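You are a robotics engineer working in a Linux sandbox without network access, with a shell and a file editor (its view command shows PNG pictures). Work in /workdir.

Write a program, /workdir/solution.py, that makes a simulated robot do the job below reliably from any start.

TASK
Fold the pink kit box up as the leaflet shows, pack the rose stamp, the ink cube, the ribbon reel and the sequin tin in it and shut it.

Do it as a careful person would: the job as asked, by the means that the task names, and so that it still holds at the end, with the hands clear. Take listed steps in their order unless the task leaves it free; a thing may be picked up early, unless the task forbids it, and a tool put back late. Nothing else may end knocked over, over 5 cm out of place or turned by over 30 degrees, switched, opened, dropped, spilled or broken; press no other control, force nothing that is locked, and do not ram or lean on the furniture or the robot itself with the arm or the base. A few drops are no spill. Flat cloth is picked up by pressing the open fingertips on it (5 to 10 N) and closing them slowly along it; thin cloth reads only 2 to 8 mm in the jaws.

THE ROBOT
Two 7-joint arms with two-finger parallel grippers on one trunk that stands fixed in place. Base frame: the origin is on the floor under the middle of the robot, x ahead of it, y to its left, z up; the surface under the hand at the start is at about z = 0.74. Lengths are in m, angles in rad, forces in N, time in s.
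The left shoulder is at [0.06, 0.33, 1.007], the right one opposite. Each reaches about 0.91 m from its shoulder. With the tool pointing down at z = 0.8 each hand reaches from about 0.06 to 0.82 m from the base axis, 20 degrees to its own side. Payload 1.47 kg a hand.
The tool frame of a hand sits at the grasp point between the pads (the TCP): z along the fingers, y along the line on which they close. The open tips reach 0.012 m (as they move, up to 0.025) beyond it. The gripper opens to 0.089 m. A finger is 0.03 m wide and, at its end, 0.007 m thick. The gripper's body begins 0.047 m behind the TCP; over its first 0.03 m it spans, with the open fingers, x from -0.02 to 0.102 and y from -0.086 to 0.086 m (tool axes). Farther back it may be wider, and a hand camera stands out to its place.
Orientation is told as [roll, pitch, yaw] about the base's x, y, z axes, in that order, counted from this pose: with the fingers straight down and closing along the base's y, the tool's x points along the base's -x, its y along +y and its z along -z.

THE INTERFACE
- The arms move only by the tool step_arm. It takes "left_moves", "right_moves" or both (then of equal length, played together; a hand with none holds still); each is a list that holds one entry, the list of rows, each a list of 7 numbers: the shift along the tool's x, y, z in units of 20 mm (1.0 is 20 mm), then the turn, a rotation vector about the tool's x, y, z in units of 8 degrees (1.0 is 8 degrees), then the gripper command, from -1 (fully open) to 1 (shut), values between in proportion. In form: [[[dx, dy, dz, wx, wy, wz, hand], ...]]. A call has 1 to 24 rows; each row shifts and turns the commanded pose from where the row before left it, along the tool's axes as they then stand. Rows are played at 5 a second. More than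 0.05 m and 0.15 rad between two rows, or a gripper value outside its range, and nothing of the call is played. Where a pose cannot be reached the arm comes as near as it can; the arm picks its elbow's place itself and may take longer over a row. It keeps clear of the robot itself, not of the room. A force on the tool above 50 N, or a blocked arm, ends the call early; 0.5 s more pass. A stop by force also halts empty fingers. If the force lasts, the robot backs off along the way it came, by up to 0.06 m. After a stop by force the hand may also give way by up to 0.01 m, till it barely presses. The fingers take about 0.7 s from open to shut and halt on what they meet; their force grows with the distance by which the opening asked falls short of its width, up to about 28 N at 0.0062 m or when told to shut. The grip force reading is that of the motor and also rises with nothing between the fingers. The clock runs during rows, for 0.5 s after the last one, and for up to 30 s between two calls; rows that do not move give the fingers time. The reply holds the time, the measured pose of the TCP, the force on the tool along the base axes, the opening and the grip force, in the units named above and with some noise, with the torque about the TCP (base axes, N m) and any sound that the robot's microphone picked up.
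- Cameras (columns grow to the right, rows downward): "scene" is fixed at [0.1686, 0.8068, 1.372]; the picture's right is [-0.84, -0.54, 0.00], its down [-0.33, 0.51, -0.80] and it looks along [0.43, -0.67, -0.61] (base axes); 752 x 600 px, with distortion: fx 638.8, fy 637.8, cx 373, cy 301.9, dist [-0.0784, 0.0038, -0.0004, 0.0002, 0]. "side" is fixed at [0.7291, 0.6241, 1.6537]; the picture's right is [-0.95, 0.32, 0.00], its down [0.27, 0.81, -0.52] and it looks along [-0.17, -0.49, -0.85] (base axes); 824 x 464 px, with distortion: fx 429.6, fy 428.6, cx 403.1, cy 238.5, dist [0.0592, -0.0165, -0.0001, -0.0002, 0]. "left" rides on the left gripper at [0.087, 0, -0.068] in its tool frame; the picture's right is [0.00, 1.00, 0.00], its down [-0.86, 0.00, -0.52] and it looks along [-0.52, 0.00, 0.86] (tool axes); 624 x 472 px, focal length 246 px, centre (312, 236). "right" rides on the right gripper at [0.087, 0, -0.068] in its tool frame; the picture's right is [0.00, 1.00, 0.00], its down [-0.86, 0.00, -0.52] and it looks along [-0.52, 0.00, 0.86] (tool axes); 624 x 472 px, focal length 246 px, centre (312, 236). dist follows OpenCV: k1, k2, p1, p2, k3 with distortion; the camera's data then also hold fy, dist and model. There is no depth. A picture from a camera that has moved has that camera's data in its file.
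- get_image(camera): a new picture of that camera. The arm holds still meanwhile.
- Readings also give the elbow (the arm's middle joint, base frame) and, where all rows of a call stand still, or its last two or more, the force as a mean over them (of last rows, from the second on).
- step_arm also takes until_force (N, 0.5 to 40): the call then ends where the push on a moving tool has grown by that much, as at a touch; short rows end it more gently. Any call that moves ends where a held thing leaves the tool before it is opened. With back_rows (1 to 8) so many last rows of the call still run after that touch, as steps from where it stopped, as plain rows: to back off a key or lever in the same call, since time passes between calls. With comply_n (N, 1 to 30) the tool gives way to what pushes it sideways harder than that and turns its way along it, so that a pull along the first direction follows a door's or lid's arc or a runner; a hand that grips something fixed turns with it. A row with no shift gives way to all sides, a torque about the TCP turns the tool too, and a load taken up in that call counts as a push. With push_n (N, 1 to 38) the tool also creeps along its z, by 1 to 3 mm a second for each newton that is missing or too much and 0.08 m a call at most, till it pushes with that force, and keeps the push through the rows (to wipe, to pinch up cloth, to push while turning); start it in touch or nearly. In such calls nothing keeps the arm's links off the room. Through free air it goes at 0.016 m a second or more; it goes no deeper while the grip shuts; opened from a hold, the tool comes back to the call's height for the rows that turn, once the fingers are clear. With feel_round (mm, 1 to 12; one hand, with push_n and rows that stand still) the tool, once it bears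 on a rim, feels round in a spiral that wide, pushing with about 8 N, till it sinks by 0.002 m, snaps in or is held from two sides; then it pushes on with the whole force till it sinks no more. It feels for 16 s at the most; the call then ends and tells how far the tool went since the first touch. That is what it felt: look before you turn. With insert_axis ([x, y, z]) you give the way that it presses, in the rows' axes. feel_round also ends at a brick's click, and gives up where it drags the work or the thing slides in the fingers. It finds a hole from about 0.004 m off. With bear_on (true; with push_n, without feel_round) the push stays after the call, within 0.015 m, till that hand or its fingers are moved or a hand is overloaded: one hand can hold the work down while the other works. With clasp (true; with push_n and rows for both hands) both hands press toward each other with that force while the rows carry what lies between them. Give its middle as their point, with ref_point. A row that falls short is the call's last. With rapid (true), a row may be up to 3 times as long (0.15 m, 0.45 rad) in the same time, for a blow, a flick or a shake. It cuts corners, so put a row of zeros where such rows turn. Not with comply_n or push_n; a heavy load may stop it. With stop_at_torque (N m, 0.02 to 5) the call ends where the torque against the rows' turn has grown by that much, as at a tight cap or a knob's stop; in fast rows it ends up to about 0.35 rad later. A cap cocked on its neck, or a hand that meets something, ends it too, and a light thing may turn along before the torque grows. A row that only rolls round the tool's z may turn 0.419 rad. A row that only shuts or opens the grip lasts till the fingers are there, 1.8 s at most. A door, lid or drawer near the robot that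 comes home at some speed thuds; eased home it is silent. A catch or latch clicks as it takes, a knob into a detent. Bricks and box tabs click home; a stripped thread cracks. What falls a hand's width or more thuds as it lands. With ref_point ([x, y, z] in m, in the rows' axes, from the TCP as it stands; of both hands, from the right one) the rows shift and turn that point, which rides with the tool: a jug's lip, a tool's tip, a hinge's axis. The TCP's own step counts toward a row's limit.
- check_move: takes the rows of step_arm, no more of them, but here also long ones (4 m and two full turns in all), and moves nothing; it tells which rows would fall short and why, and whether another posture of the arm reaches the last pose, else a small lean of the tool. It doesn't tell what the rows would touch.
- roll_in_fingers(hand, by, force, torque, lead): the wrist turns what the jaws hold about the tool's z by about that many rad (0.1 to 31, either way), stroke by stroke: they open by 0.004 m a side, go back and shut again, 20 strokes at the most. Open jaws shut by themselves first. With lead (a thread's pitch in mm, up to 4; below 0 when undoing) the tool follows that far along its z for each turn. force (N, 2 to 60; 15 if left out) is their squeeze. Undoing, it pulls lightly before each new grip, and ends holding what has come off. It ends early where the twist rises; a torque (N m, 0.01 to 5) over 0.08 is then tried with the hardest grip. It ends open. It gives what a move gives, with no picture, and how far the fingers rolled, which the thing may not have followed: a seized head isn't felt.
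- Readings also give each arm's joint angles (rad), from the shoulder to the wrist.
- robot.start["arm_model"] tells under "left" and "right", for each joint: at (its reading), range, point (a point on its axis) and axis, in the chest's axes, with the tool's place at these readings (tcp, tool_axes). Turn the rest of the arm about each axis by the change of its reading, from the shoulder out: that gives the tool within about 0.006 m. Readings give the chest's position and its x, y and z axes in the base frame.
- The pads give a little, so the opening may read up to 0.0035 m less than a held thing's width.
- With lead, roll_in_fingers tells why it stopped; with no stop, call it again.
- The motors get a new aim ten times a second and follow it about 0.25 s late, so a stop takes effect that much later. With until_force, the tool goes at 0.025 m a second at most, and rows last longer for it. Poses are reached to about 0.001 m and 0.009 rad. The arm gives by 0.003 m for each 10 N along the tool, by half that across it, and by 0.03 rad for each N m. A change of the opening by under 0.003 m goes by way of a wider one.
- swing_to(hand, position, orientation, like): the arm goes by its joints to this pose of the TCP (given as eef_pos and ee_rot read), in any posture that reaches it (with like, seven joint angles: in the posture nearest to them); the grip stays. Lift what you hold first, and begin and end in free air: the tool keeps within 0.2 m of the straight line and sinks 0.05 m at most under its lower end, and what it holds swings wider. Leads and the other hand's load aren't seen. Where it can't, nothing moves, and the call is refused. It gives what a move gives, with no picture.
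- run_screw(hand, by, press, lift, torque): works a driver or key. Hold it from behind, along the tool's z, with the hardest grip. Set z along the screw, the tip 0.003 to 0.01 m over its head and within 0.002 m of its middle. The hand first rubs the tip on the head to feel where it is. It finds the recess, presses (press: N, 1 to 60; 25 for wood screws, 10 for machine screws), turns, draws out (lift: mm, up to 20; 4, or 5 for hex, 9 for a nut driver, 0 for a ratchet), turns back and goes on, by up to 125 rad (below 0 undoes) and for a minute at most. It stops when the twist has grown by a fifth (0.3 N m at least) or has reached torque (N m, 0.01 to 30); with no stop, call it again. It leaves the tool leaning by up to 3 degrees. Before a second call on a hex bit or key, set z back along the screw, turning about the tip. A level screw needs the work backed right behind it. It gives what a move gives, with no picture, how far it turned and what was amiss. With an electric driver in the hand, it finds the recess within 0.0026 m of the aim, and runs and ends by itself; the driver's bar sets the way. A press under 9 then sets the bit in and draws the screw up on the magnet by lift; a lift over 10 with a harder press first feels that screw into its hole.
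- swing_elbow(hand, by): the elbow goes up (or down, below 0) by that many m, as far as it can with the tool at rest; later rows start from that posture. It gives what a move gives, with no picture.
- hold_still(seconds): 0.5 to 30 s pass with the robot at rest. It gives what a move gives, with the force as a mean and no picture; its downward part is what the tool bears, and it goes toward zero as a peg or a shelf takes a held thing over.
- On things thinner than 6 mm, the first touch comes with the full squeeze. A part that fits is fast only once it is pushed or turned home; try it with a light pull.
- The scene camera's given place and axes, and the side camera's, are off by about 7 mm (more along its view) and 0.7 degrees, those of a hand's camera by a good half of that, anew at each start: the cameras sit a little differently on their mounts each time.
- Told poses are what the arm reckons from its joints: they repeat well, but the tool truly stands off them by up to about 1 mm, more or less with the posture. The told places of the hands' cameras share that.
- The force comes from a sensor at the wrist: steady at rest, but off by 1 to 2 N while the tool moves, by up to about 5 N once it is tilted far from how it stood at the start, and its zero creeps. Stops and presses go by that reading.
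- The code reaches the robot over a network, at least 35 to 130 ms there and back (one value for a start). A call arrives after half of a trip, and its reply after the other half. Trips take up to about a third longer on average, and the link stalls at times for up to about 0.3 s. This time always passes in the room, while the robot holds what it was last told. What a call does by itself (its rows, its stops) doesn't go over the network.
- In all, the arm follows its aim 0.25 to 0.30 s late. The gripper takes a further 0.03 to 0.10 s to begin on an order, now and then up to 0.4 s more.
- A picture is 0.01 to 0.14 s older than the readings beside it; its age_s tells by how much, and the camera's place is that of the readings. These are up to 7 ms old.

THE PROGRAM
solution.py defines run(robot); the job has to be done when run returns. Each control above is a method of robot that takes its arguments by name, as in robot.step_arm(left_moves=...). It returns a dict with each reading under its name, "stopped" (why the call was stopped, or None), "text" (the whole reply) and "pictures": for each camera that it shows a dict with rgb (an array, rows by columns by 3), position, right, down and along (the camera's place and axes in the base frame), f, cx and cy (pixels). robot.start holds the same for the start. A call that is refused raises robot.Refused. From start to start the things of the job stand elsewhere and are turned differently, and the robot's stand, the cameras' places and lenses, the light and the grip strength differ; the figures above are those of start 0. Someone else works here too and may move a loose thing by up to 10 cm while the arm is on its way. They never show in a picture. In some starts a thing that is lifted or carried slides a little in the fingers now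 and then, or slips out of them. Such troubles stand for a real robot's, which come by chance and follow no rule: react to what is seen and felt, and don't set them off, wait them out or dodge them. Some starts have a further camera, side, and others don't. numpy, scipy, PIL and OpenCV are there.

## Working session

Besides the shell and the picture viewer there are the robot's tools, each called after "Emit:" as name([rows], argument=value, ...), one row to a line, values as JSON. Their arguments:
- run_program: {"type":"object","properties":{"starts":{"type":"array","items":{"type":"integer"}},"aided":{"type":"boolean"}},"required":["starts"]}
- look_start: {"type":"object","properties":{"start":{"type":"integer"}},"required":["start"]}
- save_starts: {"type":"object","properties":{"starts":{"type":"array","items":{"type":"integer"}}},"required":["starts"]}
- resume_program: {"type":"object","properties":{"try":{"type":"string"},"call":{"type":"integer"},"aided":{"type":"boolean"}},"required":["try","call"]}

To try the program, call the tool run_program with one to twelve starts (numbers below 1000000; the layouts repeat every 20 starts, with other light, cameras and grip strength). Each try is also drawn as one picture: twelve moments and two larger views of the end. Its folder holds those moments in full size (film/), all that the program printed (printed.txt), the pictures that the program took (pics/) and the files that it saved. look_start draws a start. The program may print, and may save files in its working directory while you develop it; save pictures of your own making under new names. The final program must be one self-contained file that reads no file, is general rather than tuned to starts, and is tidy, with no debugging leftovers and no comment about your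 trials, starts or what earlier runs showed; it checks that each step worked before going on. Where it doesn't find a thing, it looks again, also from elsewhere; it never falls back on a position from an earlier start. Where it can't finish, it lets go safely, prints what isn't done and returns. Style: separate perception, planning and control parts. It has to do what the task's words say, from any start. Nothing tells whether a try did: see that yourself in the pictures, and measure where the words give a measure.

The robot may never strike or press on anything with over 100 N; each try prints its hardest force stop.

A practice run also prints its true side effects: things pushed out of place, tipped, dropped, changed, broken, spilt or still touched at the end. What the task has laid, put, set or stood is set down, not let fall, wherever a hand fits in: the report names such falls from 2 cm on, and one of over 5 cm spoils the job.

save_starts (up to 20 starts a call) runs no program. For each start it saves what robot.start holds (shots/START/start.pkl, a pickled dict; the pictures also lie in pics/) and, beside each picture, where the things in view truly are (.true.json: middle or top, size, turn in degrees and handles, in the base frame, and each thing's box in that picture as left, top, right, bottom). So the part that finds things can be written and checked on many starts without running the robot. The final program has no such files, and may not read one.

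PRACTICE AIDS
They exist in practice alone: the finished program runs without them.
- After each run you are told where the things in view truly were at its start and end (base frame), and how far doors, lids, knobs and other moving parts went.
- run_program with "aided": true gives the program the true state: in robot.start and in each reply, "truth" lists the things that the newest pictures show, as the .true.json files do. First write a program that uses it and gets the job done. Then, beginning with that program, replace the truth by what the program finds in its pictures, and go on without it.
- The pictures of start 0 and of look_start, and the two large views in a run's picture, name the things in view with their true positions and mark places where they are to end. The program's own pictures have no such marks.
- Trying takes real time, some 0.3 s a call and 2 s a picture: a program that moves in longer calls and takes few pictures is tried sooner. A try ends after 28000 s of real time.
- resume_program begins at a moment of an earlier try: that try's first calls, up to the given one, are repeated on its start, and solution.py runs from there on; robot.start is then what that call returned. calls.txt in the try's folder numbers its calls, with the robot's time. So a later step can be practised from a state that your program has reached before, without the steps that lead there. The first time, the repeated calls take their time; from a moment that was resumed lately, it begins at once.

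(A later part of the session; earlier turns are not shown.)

```bash
cd /workdir && wc -l src/* x1.py && cat x1.py
```

```text
  162 src/a_head.py
  135 src/b_model.py
  194 src/c1_view.py
  174 src/c2_scene.py
  371 src/c3_plan.py
  130 src/d_arms.py
  436 src/e_job.py
   83 src/z_dbg.py
   34 x1.py
 1719 total
FINE=('IW','WT','FW')
def crease_front(self):
    arms, hand = self.arms, self.take_station(FRONT)
    self.prise(hand, Stroke("inner wall", 0, X), 44)
    self.stroke(hand, [on_inner_wall(0, *s) for s in ((55, 38, 75), (68, 36, 50))], 4)
    self.stroke(hand, [on_inner_wall(0, *s) for s in ((75, 30, 30), (75, 16, 12))], 5, 1)
    require(0.8 < arms.grip(hand, 0) < 8, "the inner wall is not in the jaws")
    self.stroke(hand, [on_inner_wall(0, 90)], 5)
    arms.touch(hand, -15 * Z, 12, 1.5)
    out = self.scene.frame.to_local(tip_of(arms.pose(hand)))[2] - CARD / 2
    self.stroke(hand, [on_inner_wall(0, a, out) for a in (90, 105, 120)], 3, 2, pressing=14)
    self.stroke(hand, [on_inner_wall(*s, out) for s in ((0, 105), (20, 100), (42, 108), (65, 120))], 8, 1)
    self.stroke(hand, [on_inner_wall(32, 98, out)], 12)
    self.arms.grip(hand, 30)
    self.stroke(hand, [on_inner_wall(28, 90, 66, 30)], 20)
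    self.scene.expect({"front wall": 30, "wall top": 3, "inner wall": 55})
def lock_front(self):
    arms, hand = self.arms, self.take_station(FRONT)
    self.reach(hand, rolling(28, 0, 55, 45, 0, 70, 20))
    self.stroke(hand, [rolling(28, 0, 55, 45, 0, 24, 18)], 20)
    for state in ROLL_UP+ROLL_OVER:
        self.stroke(hand, [rolling(*state)], 7)
        require(arms.force(hand)[2] < 32, "the inner wall jams")
    self.stroke(hand, [round_front_wall(13)], 5, 1)
    other = self.hands[1]
    self.release()
    self.stroke(other, [over_wall_top(55, 100), over_wall_top(-84, 85), over_wall_top(-84, 68)], 20)
    arms.bear_down(other, 18, 6)
    for gap in (12, 11, 10, 9):
        self.stroke(hand, [round_front_wall(gap)], 5, 2)
    arms.grip(hand, 30)
    arms.wait(2)
    self.scene.expect({"front wall": 90, "wall top": 90, "inner wall": 90})
Job.crease_front, Job.raise_front, Job.lock_front = crease_front, lambda s: 0, lock_front
```

```bash
cd /workdir && cat src/e_job.py
```

```text
class Eyes:
    """Takes the pictures."""

    def __init__(self, robot, arms):
        self.robot, self.arms = robot, arms
        self.gains = {camera: white_balance(picture) for camera, picture in robot.start["pictures"].items()}
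        self.mounts = {camera: np.zeros(6) for camera in self.gains}

    def look(self, cameras=SIDES):
        hands = {hand: self.arms.pose(hand) for hand in SIDES}
        return [View(camera, self.robot.get_image(camera=camera)["pictures"][camera], self.gains[camera], self.mounts[camera], hands)
                for camera in cameras]


# =============================================================================
# Control: the job
# =============================================================================

TABLE_HEIGHT = 740.0
SURVEY = [(215, 100, 90), (215, 170, -30), (215, 170, -150)]
SWEEP = [(320, 230, -150), (320, 230, -30), (320, 230, 90)]


def require(condition, otherwise):
    if not condition:
        raise Trouble(otherwise)


class Job:
    """Each step checks its result and raises Trouble if it failed; it can then be called again."""

    def __init__(self, robot):
        self.arms = Arms(robot)
        self.eyes = Eyes(robot, self.arms)
        self.scene = Scene()
        self.goal = self.holding = None

    def steps(self):
        return [("find the box and the things", self.survey),
                ("bring the blank to the table's edge", self.place_blank),
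                *[(f"fold the {name} up", partial(self.fold, name)) for name in ("far side", "near side")],
                *[(f"fold the {ACROSS[side]} {ALONG[station.end]} ear in", partial(self.fold_ear, station, side))
                  for station in (BACK_EARS, FRONT_EARS) for side in (station.end, -station.end)],
                ("crease the top of the front wall", self.crease_front),
                ("raise the front wall", self.raise_front),
                ("roll the inner wall over and lock it", self.lock_front),
                *[(f"fold the lid's {name} in", partial(self.fold, name)) for name in ("far wing", "near wing", "flap")],
                ("raise the back wall", self.raise_back),
                *[(f"pack the {name}", partial(self.pack, name)) for name in KINDS],
                ("see all four things in the box", self.check_packed),
                ("shut the lid", self.shut)]

    # ---- moving and looking -------------------------------------------------

    @property
    def hands(self):
        return {side * self.scene.frame.lid_side: hand for hand, side in SIDES.items()}

    def stroke(self, hand, poses, step, settle=0, pressing=0, **options):
        """Go through poses given in the box's frame, pressing down by so many newtons."""
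        give = self.arms.give(hand, pressing)
        self.arms.go(hand, [shifted(self.scene.frame.pose(pose), give) for pose in poses], step, settle, **options)

    def travel(self, hand, pose, cruise=70, settle=2):
        """Take an empty hand up, over and down to a pose."""
        route = plan_route(self.scene, hand, self.arms.aim[hand], pose, cruise)
        slowing = [shifted(pose, 12 * Z)] * int(route[-1].tcp[2] > pose.tcp[2] + 20)
        self.arms.go(hand, route + slowing + [pose], settle=settle)

    def reach(self, hand, pose, settle=0):
        self.travel(hand, self.scene.frame.pose(pose), settle=settle)

    def travel_both(self, poses, cruise=70):
        """Move both hands, first the one that makes room for the other."""
        self.release()
        for hand in sorted(poses, key=lambda h: SIDES[h] * (self.arms.aim[h].tcp - poses[h].tcp)[1]):
            self.travel(hand, poses[hand], cruise)

    def release(self):
        for hand in list(self.arms.unloaded):
            self.arms.lift(hand, self.scene.height + 100)
        self.holding = None

    def stand_back(self):
        self.travel_both({hand: lookout(self.scene.table.frame, hand) for hand in SIDES})

    def look_around(self, edge, places):
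        views = []
        for place in places:
            self.arms.together({hand: wrist_turn(hand, self.arms.aim[hand], lookout(edge, hand, *place)) for hand in SIDES}, settle=3)
            views += self.eyes.look()
        return views

    def look_at_box(self):
        views = self.eyes.look()
        require(self.scene.track_box(views), "the box is not in sight")
        return views

    def search(self):
        """Find the box and the things anew, from all round."""
        self.stand_back()
        views = self.look_around(self.scene.table.frame, SWEEP)
        self.scene.track_box(views)
        for name in KINDS:
            if not self.scene.spot(views, name, 170):
                self.scene.spot(views, name)

    def let_go(self):
        """Open what pinches and take both hands off the work."""
        arms = self.arms
        for hand in sorted(SIDES, key=lambda h: h in arms.unloaded):
            if hand not in arms.unloaded and 1 < arms.pose(hand).gap < 25:
                arms.grip(hand, 35)
            arms.lift(hand, TABLE_HEIGHT + 110)
        self.holding = None

    # ---- getting ready ------------------------------------------------------

    def survey(self):
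        """Map the table, feel its height, and true the hands' cameras on the flat blank."""
        scene, arms = self.scene, self.arms
        views = self.eyes.look()
        edge = find_table_edge(views + self.eyes.look(["scene"]), TABLE_HEIGHT)
        for hand in SIDES:
            arms.swing(hand, lookout(edge, hand, 215, 190))
        views += self.look_around(edge, SURVEY + SWEEP)
        frame, _ = fit_box(views, search_box(views, scene.shape, TABLE_HEIGHT), scene.shape)
        hand = "right" if frame.lid_side > 0 else "left"
        arms.go(hand, [frame.pose(tip_pose([-30, -40, z], hand_axes(-Y), 0)) for z in (100, 20)], settle=2)
        require(arms.touch(hand, -35 * Z, 3), "the table is not felt")
        frame.origin[2] = tip_of(arms.pose(hand))[2] - CARD
        arms.lift(hand, frame.origin[2] + 100)
        scene.frame, share = fit_box(views, frame, scene.shape, mounts=[self.eyes.mounts[hand] for hand in SIDES])
        require(share > 0.75, "the flat box is not in sight")
        for name in KINDS:
            require(scene.spot(views, name) or scene.spot(self.eyes.look(["scene"]), name), f"the {name} is not in sight")
        places = np.array([spot.place for spot in scene.things.values()])
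        scene.table = Table(views, scene.height, scene.frame.to_base(scene.shape.surface(8)), places)
        self.goal = plan_work_place(scene)

    def place_blank(self):
        scene = self.scene
        for _ in range(8):
            self.travel_both({hand: lookout(scene.table.frame, hand, 230, 170) for hand in SIDES})
            views = self.look_at_box()
            for name in KINDS:
                scene.spot(views, name, 140)
            zone = room_needed(scene.frame, self.goal)
            if names := in_the_way(scene, zone):
                self.move_thing(names[0], lambda grasp: plan_aside(scene, grasp, zone))
            elif is_at(scene.frame, self.goal):
                return
            else:
                self.shove()
        raise Trouble("the blank does not come to its place")

    def shove(self):
        """Slide the blank with the fingertips on the table, as they would ride up on the card from any higher."""
        paths = plan_shove(self.scene, self.hands, self.goal)
        self.travel_both({hand: shifted(path[0], 45 * Z) for hand, path in paths.items()}, 45)
        before = self.scene.frame
        self.look_at_box()
        if is_at(self.scene.frame, before):
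            paths = plan_shove(self.scene, self.hands, self.goal)
            self.arms.together({hand: [shifted(path[0], 5 * Z)] for hand, path in paths.items()}, 10, 1)
            for hand, path in paths.items():
                self.arms.touch(hand, -10 * Z, 2.5, 1.0)
                level = self.arms.aim[hand].tcp[2] - path[0].tcp[2]
                paths[hand] = [shifted(pose, (level - 0.3) * Z) for pose in path]
            self.arms.together(paths)
            self.scene.frame = self.goal

    # ---- folding ------------------------------------------------------------

    def take_station(self, station):
        """Hold the box down with one hand and look at it with the other, which is returned."""
        worker, holder = self.hands[station.end], self.hands[-station.end]
        if self.holding != station.hold:
            self.hover({worker: look_pose(station), holder: hold_pose(station, 75)})
            self.stroke(holder, [hold_pose(station, z) for z in (75, 19, 7)], FAST)
            self.arms.bear_down(holder, station.hold.force, 4)
            self.holding = station.hold
        self.inspect(station)
        return worker

    def hover(self, poses):
        """Bring both hands to poses in the box's frame, following the box if it is found elsewhere."""
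        for _ in range(3):
            before = self.scene.frame
            self.travel_both({hand: before.pose(pose) for hand, pose in poses.items()})
            views = self.look_at_box()
            if is_at(self.scene.frame, before):
                return views
        raise Trouble("the box does not stay in its place")

    def inspect(self, station):
        """Look at the box while it is held."""
        self.reach(self.hands[station.end], look_pose(station), settle=2)
        views = self.eyes.look()
        self.scene.follow_box(views)
        return views

    def prise(self, hand, stroke, bend):
        """Lift the edge of a panel that lies flat on the table; returns the table's level as felt beside it."""
        def offset():
            return self.scene.frame.to_local(self.arms.pose(hand).tcp) - stroke.at(0, 0).tcp

        self.reach(hand, stroke.at(0, 8, 6))
        require(self.arms.touch(hand, -12 * Z, 3, 1.0) and abs(level := offset()[2]) < 2.4, "the table is not felt beside the card")
        self.stroke(hand, [stroke.at(0, beyond, level - 1) for beyond in (5, -5)], 5)
        felt = (offset() @ stroke.out) * stroke.out
        self.stroke(hand, [shifted(pose, felt) for pose in stroke.prise(level, bend)], 10)
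        return level

    def fold(self, name):
        fold, angle = FOLDS[name], self.scene.angle(name)
        hand = self.take_station(fold.station)
        stroke = Stroke(name, fold.push_at, fold.station.camera)
        if angle > 30:
            self.reach(hand, stroke.behind(angle - 20, 12))
        elif fold.catch_at is None:
            self.reach(hand, stroke.at(0, 10, 4), settle=2)
            self.stroke(hand, stroke.scoop(-6), 5)
        else:
            catch = Stroke(name, fold.catch_at, fold.station.camera)
            level = self.prise(hand, catch, 32) + 0.5
            self.stroke(hand, catch.let_down(), 15)
            self.stroke(hand, [stroke.at(0, 10, 4), stroke.at(0, 7, level)], 15)
            self.stroke(hand, stroke.scoop(level), 5)
        self.stroke(hand, stroke.push_over(angle - 15 if angle > 30 else 40, fold.bend), 10, 1)
        self.arms.wait(fold.seconds)
        self.stroke(hand, stroke.let_back(fold.bend), 12)
        self.scene.expect({name: fold.enough + 6})
        angle = self.scene.measure(self.inspect(fold.station), name, range(0, 121, 2))
        require(angle >= fold.enough, f"it stands at only {angle:.0f} degrees")

    def fold_ear(self, station, side):
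        name = f"{ACROSS[side]} {ALONG[station.end]} ear"
        hand = self.take_station(station)
        start, push, back = ear_stroke(station.end, side)
        self.reach(hand, start)
        self.stroke(hand, push, 14, 4)
        self.stroke(hand, back, 25)
        self.scene.expect({name: 85})
        angle = self.scene.measure(self.inspect(station), name, range(-15, 121, 3))
        require(angle >= 72, f"it stands at only {angle:.0f} degrees")

    def crease_front(self):
        hand = self.take_station(FRONT)
        stroke = Stroke("wall top", 0, X, 56)
        level = self.prise(hand, stroke, 40)
        self.stroke(hand, [stroke.at(0, beyond, level) for beyond in (6, -3)], 5)
        self.stroke(hand, [stroke.at(a, np.interp(a, [0, 30, 90], [-3, -6, -8])) for a in range(8, 113, 8)], 8, 1)
        self.stroke(hand, [stroke.at(a, beyond) for a, beyond in ((80, -6), (50, -2), (35, 16))], 14)
        self.scene.expect({"wall top": 45, "inner wall": 8})
        angle = self.scene.measure(self.inspect(FRONT), "wall top", range(-8, 81, 2), ["inner wall"])
        require(angle >= 28, f"it stands at only {angle:.0f} degrees")

    def raise_front(self):
        hand = self.take_station(FRONT)
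        wall = self.scene.angle("front wall")
        slope = wall + self.scene.angle("wall top") + self.scene.angle("inner wall")
        self.reach(hand, straddle(wall, slope - 4, 30, 76), settle=1)
        self.stroke(hand, [straddle(wall, slope - 4, 30, 31), straddle(wall, slope - 2, 20), straddle(wall, slope)], 12, 1)
        self.stroke(hand, [straddle(*angles) for angles in ((20, 62), (45, 80), (70, 98), (96, 116))], 10, 2)
        self.stroke(hand, [straddle(65, 102), straddle(45, 90), straddle(45, 90, 25), straddle(45, 90, 25, 71)], 12)
        self.scene.expect({"front wall": 33})
        angle = self.scene.measure(self.inspect(FRONT), "front wall", range(0, 71, 2), ["inner wall"])
        require(angle >= 20, f"it stands at only {angle:.0f} degrees")

    def lock_front(self):
        arms, hand = self.arms, self.take_station(FRONT)
        self.reach(hand, rolling(40, 42, 4, 45, 0, 70, 20))
        self.stroke(hand, [rolling(40, 42, 4, 45, 0, 24, 18)], 20)
        self.stroke(hand, [rolling(*state) for state in ROLL_UP], 8)
        for state in ROLL_OVER:
            self.stroke(hand, [rolling(*state)], 7)
            require(arms.force(hand)[2] < 32, "the inner wall jams")
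        thickness = arms.grip(hand, 0)
        arms.grip(hand, 30)
        self.scene.expect({"front wall": 90, "wall top": 90, "inner wall": 90})
        require(6 < thickness < 17, "the inner wall is not down inside")
        for x in (0, 45, -45):
            self.reach(hand, tip_pose([x, -84, 64], hand_axes(-Y), 0))
            arms.touch(hand, -28 * Z, 25, 1.5)
            if arms.clicks >= 2:
                break
        require(arms.clicks, "the tabs did not click")
        self.scene.firm = ("near side", "far side", "front wall", "wall top")
        self.scene.expect({name: 89 for name in ("near side", "far side", "near front ear", "far front ear")})

    def raise_back(self):
        """Lift the lid by its flap till the back wall is upright, and let it sink back as far as it will."""
        scene, hand = self.scene, self.take_station(BACK)
        wall, flap = scene.angle("back wall"), scene.angle("flap")
        self.reach(hand, on_flap(wall, flap, 40, 60))
        self.stroke(hand, [on_flap(wall, flap, 40)], 15)
        require(0.8 < self.arms.grip(hand, 0) < 8, "the flap is not in the jaws")
        self.stroke(hand, [on_flap(a, flap) for a in np.linspace(wall, 92, 10)], 15, 1)
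        self.arms.wait(10)
        self.stroke(hand, [on_flap(a, flap) for a in (80, 70, 60, 50)], 15)
        self.arms.grip(hand, 50)
        self.stroke(hand, [on_flap(50, flap, 50, 75)], FAST)
        scene.expect({"back wall": 37, "flap": 40})
        self.stand_back()
        angle = scene.measure(self.look_at_box(), "back wall", range(0, 71), ["lid", "near wing", "far wing"])
        require(angle >= 28, f"it stands at only {angle:.0f} degrees")

    # ---- packing ------------------------------------------------------------

    def approach(self, name):
        """Bring the open hand over a thing till a close look confirms where it stands; returns the grasp."""
        scene, period = self.scene, 360 / (KINDS[name].symmetry or 1)
        for _ in range(4):
            grasp = plan_grasp(scene, name)
            poses = {hand: lookout(scene.table.frame, hand) for hand in SIDES}
            poses[grasp.hand] = shifted(grasp.at(grasp.spot, grasp.width + Grasp.SLACK), 45 * Z)
            self.travel_both(poses, 50)
            require(scene.spot(self.eyes.look([grasp.hand]), name, 140), f"the {name} is not where it was")
            place, turned = scene.things[name].place, wrap(scene.things[name].yaw - grasp.spot.yaw, period)
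            if np.linalg.norm(place - grasp.spot.place) < 8 and abs(turned) < 8:
                spot = Spot(place, grasp.spot.yaw + turned)
                return Grasp(name, grasp.hand, grasp.at(spot, grasp.width), spot)
        raise Trouble(f"the {name} does not stay in its place")

    def move_thing(self, name, choose_spot):
        """Pick a thing up, carry it low and set it down on the spot chosen for the grasp."""
        scene, arms, grasp = self.scene, self.arms, self.approach(name)
        hand, spot = grasp.hand, choose_spot(grasp)
        around = grasp.at(grasp.spot, grasp.width + Grasp.SLACK)
        arms.go(hand, [shifted(around, 28 * Z)], 10)
        arms.go(hand, [around], 5, until_force=6)
        try:
            require(abs(arms.grip(hand, 0) - grasp.width) < 5, f"the {name} is not in the jaws")
            self.carry(grasp, spot)
            if scene.fits_inside(name, spot):
                self.look_at_box()
                spot = choose_spot(grasp)
                self.carry(grasp, spot)
            scene.things[name] = spot
        finally:
            self.set_down(grasp)
        arms.lift(hand, scene.height + 85)
        require(scene.spot(self.eyes.look([hand]), name, 100), f"the {name} is not where it was put")

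    def carry(self, grasp, spot):
        route = plan_route(self.scene, grasp.hand, self.arms.aim[grasp.hand], grasp.at(spot, 0), 24, grasp)
        self.arms.go(grasp.hand, route, 22, 2, carrying=True)

    def set_down(self, grasp):
        """Lower what the hand holds till it stands, then open the jaws a little."""
        arms, hand = self.arms, grasp.hand
        if abs(arms.pose(hand).gap - grasp.width) < 5 and (height := arms.aim[hand].tcp[2] - grasp.pose.tcp[2]) > 2:
            if height < 14 or not arms.touch(hand, (12 - height) * Z, 4, 5.0):
                arms.touch(hand, -18 * Z, 3.5, 1.5)
        arms.grip(hand, min(arms.pose(hand).gap + 8, OPEN))

    def pack(self, name):
        """Where the hand cannot get into the box with the grasp it has, the thing is first set down nearer."""
        scene = self.scene

        def choose_spot(within, grasp):
            return plan_slot(scene, grasp, within) or plan_aside(scene, grasp, scene.frame.to_base(scene.shape.surface(15)))

        for within in (14, np.inf):
            if not scene.fits_inside(name, scene.things[name]):
                self.move_thing(name, partial(choose_spot, within))
        require(scene.fits_inside(name, scene.things[name]), "it is not inside the box")

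    def look_into_box(self):
        self.travel_both({self.hands[1]: lookout(self.scene.table.frame, self.hands[1]),
                          self.hands[-1]: self.scene.frame.pose(tip_pose([-70, -20, 130], hand_axes(X), OPEN))})
        return self.look_at_box()

    def check_packed(self):
        for name in KINDS:
            self.pack(name)
        views = self.look_into_box()
        for name in KINDS:
            require(self.scene.spot(views, name, 100) and self.scene.fits_inside(name, self.scene.things[name]), f"the {name} is not in it")

    # ---- shutting -----------------------------------------------------------

    def shut(self):
        """One hand brings the lid over; the other keeps the box from sliding, tucks the flap in and presses the lid home."""
        scene, arms, front, back = self.scene, self.arms, self.hands[-1], self.hands[1]
        self.hover({front: at_front(-140, 70, 35), back: on_lid(*UNDER_LID[0])})
        gently = partial(self.stroke, until_force=18)
        gently(front, [at_front(y, 40, 35) for y in (-110, -92)], 15)
        self.stroke(back, [on_lid(*state) for state in UNDER_LID], 25)
        scene.expect({"back wall": 60, "lid": 35})
        gently(back, [on_lid(*state) for state in LID_OVER], 15)
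        self.stroke(front, [at_front(-125, 45, 35), at_front(-125, 85)], FAST)
        gently(front, tuck_stroke(), 5)
        for angle, y in ((15, -66), (10, -77)):
            poses = {back: lid_ajar(angle), front: at_front(y, 63)}
            arms.together({hand: between(arms.aim[hand], scene.frame.pose(pose), 4) for hand, pose in poses.items()})
        self.stroke(front, [at_front(-100, 66), at_front(-100, 100)], 15)
        gently(back, [lid_ajar(5), lid_ajar(1)], 4)
        gently(front, [at_front(-66, 70, 4), at_front(-66, 62, 4)], 15)
        arms.bear_down(front, 10, 6)
        self.stroke(back, [on_lid(90, 89, 94, 12)], 4)
        arms.wait(10)
        self.stroke(back, [on_lid(88, 90, 84, 12, OPEN, 10)], 6)
        arms.lift(back, scene.height + 120)
        scene.expect({"back wall": 89, "lid": 91, "flap": 90, "near wing": 90, "far wing": 90, "near back ear": 90, "far back ear": 90})
        self.travel_both({back: lookout(scene.table.frame, back), front: scene.frame.pose(at_front(-170, 60, 35)._replace(gap=OPEN))})
        arms.wait(5)
        angle = scene.measure(self.look_at_box(), "lid", range(20, 94), ["near wing", "far wing", "flap"])
        require(angle >= 88, f"it stands open by {91 - angle:.0f} degrees")
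        self.stand_back()


def accomplish(job, what, step, failures):
    """Try a step a few times, letting go and looking round after each failure; tells whether it worked."""
    for attempt in range(5):
        try:
            if attempt and job.scene.table:
                job.search()
            step()
            return True
        except failures as failure:
            print(f"Could not {what}: {failure}")
            with suppress(*failures):
                job.let_go()
    return False


def run(robot):
    job = Job(robot)
    steps = job.steps()
    for number, (what, step) in enumerate(steps):
        if not accomplish(job, what, step, (Trouble, robot.Refused)):
            print("Not done: " + "; ".join(what for what, _ in steps[number:]) + ".")
            return
    print("The box is folded, packed and shut.")
```

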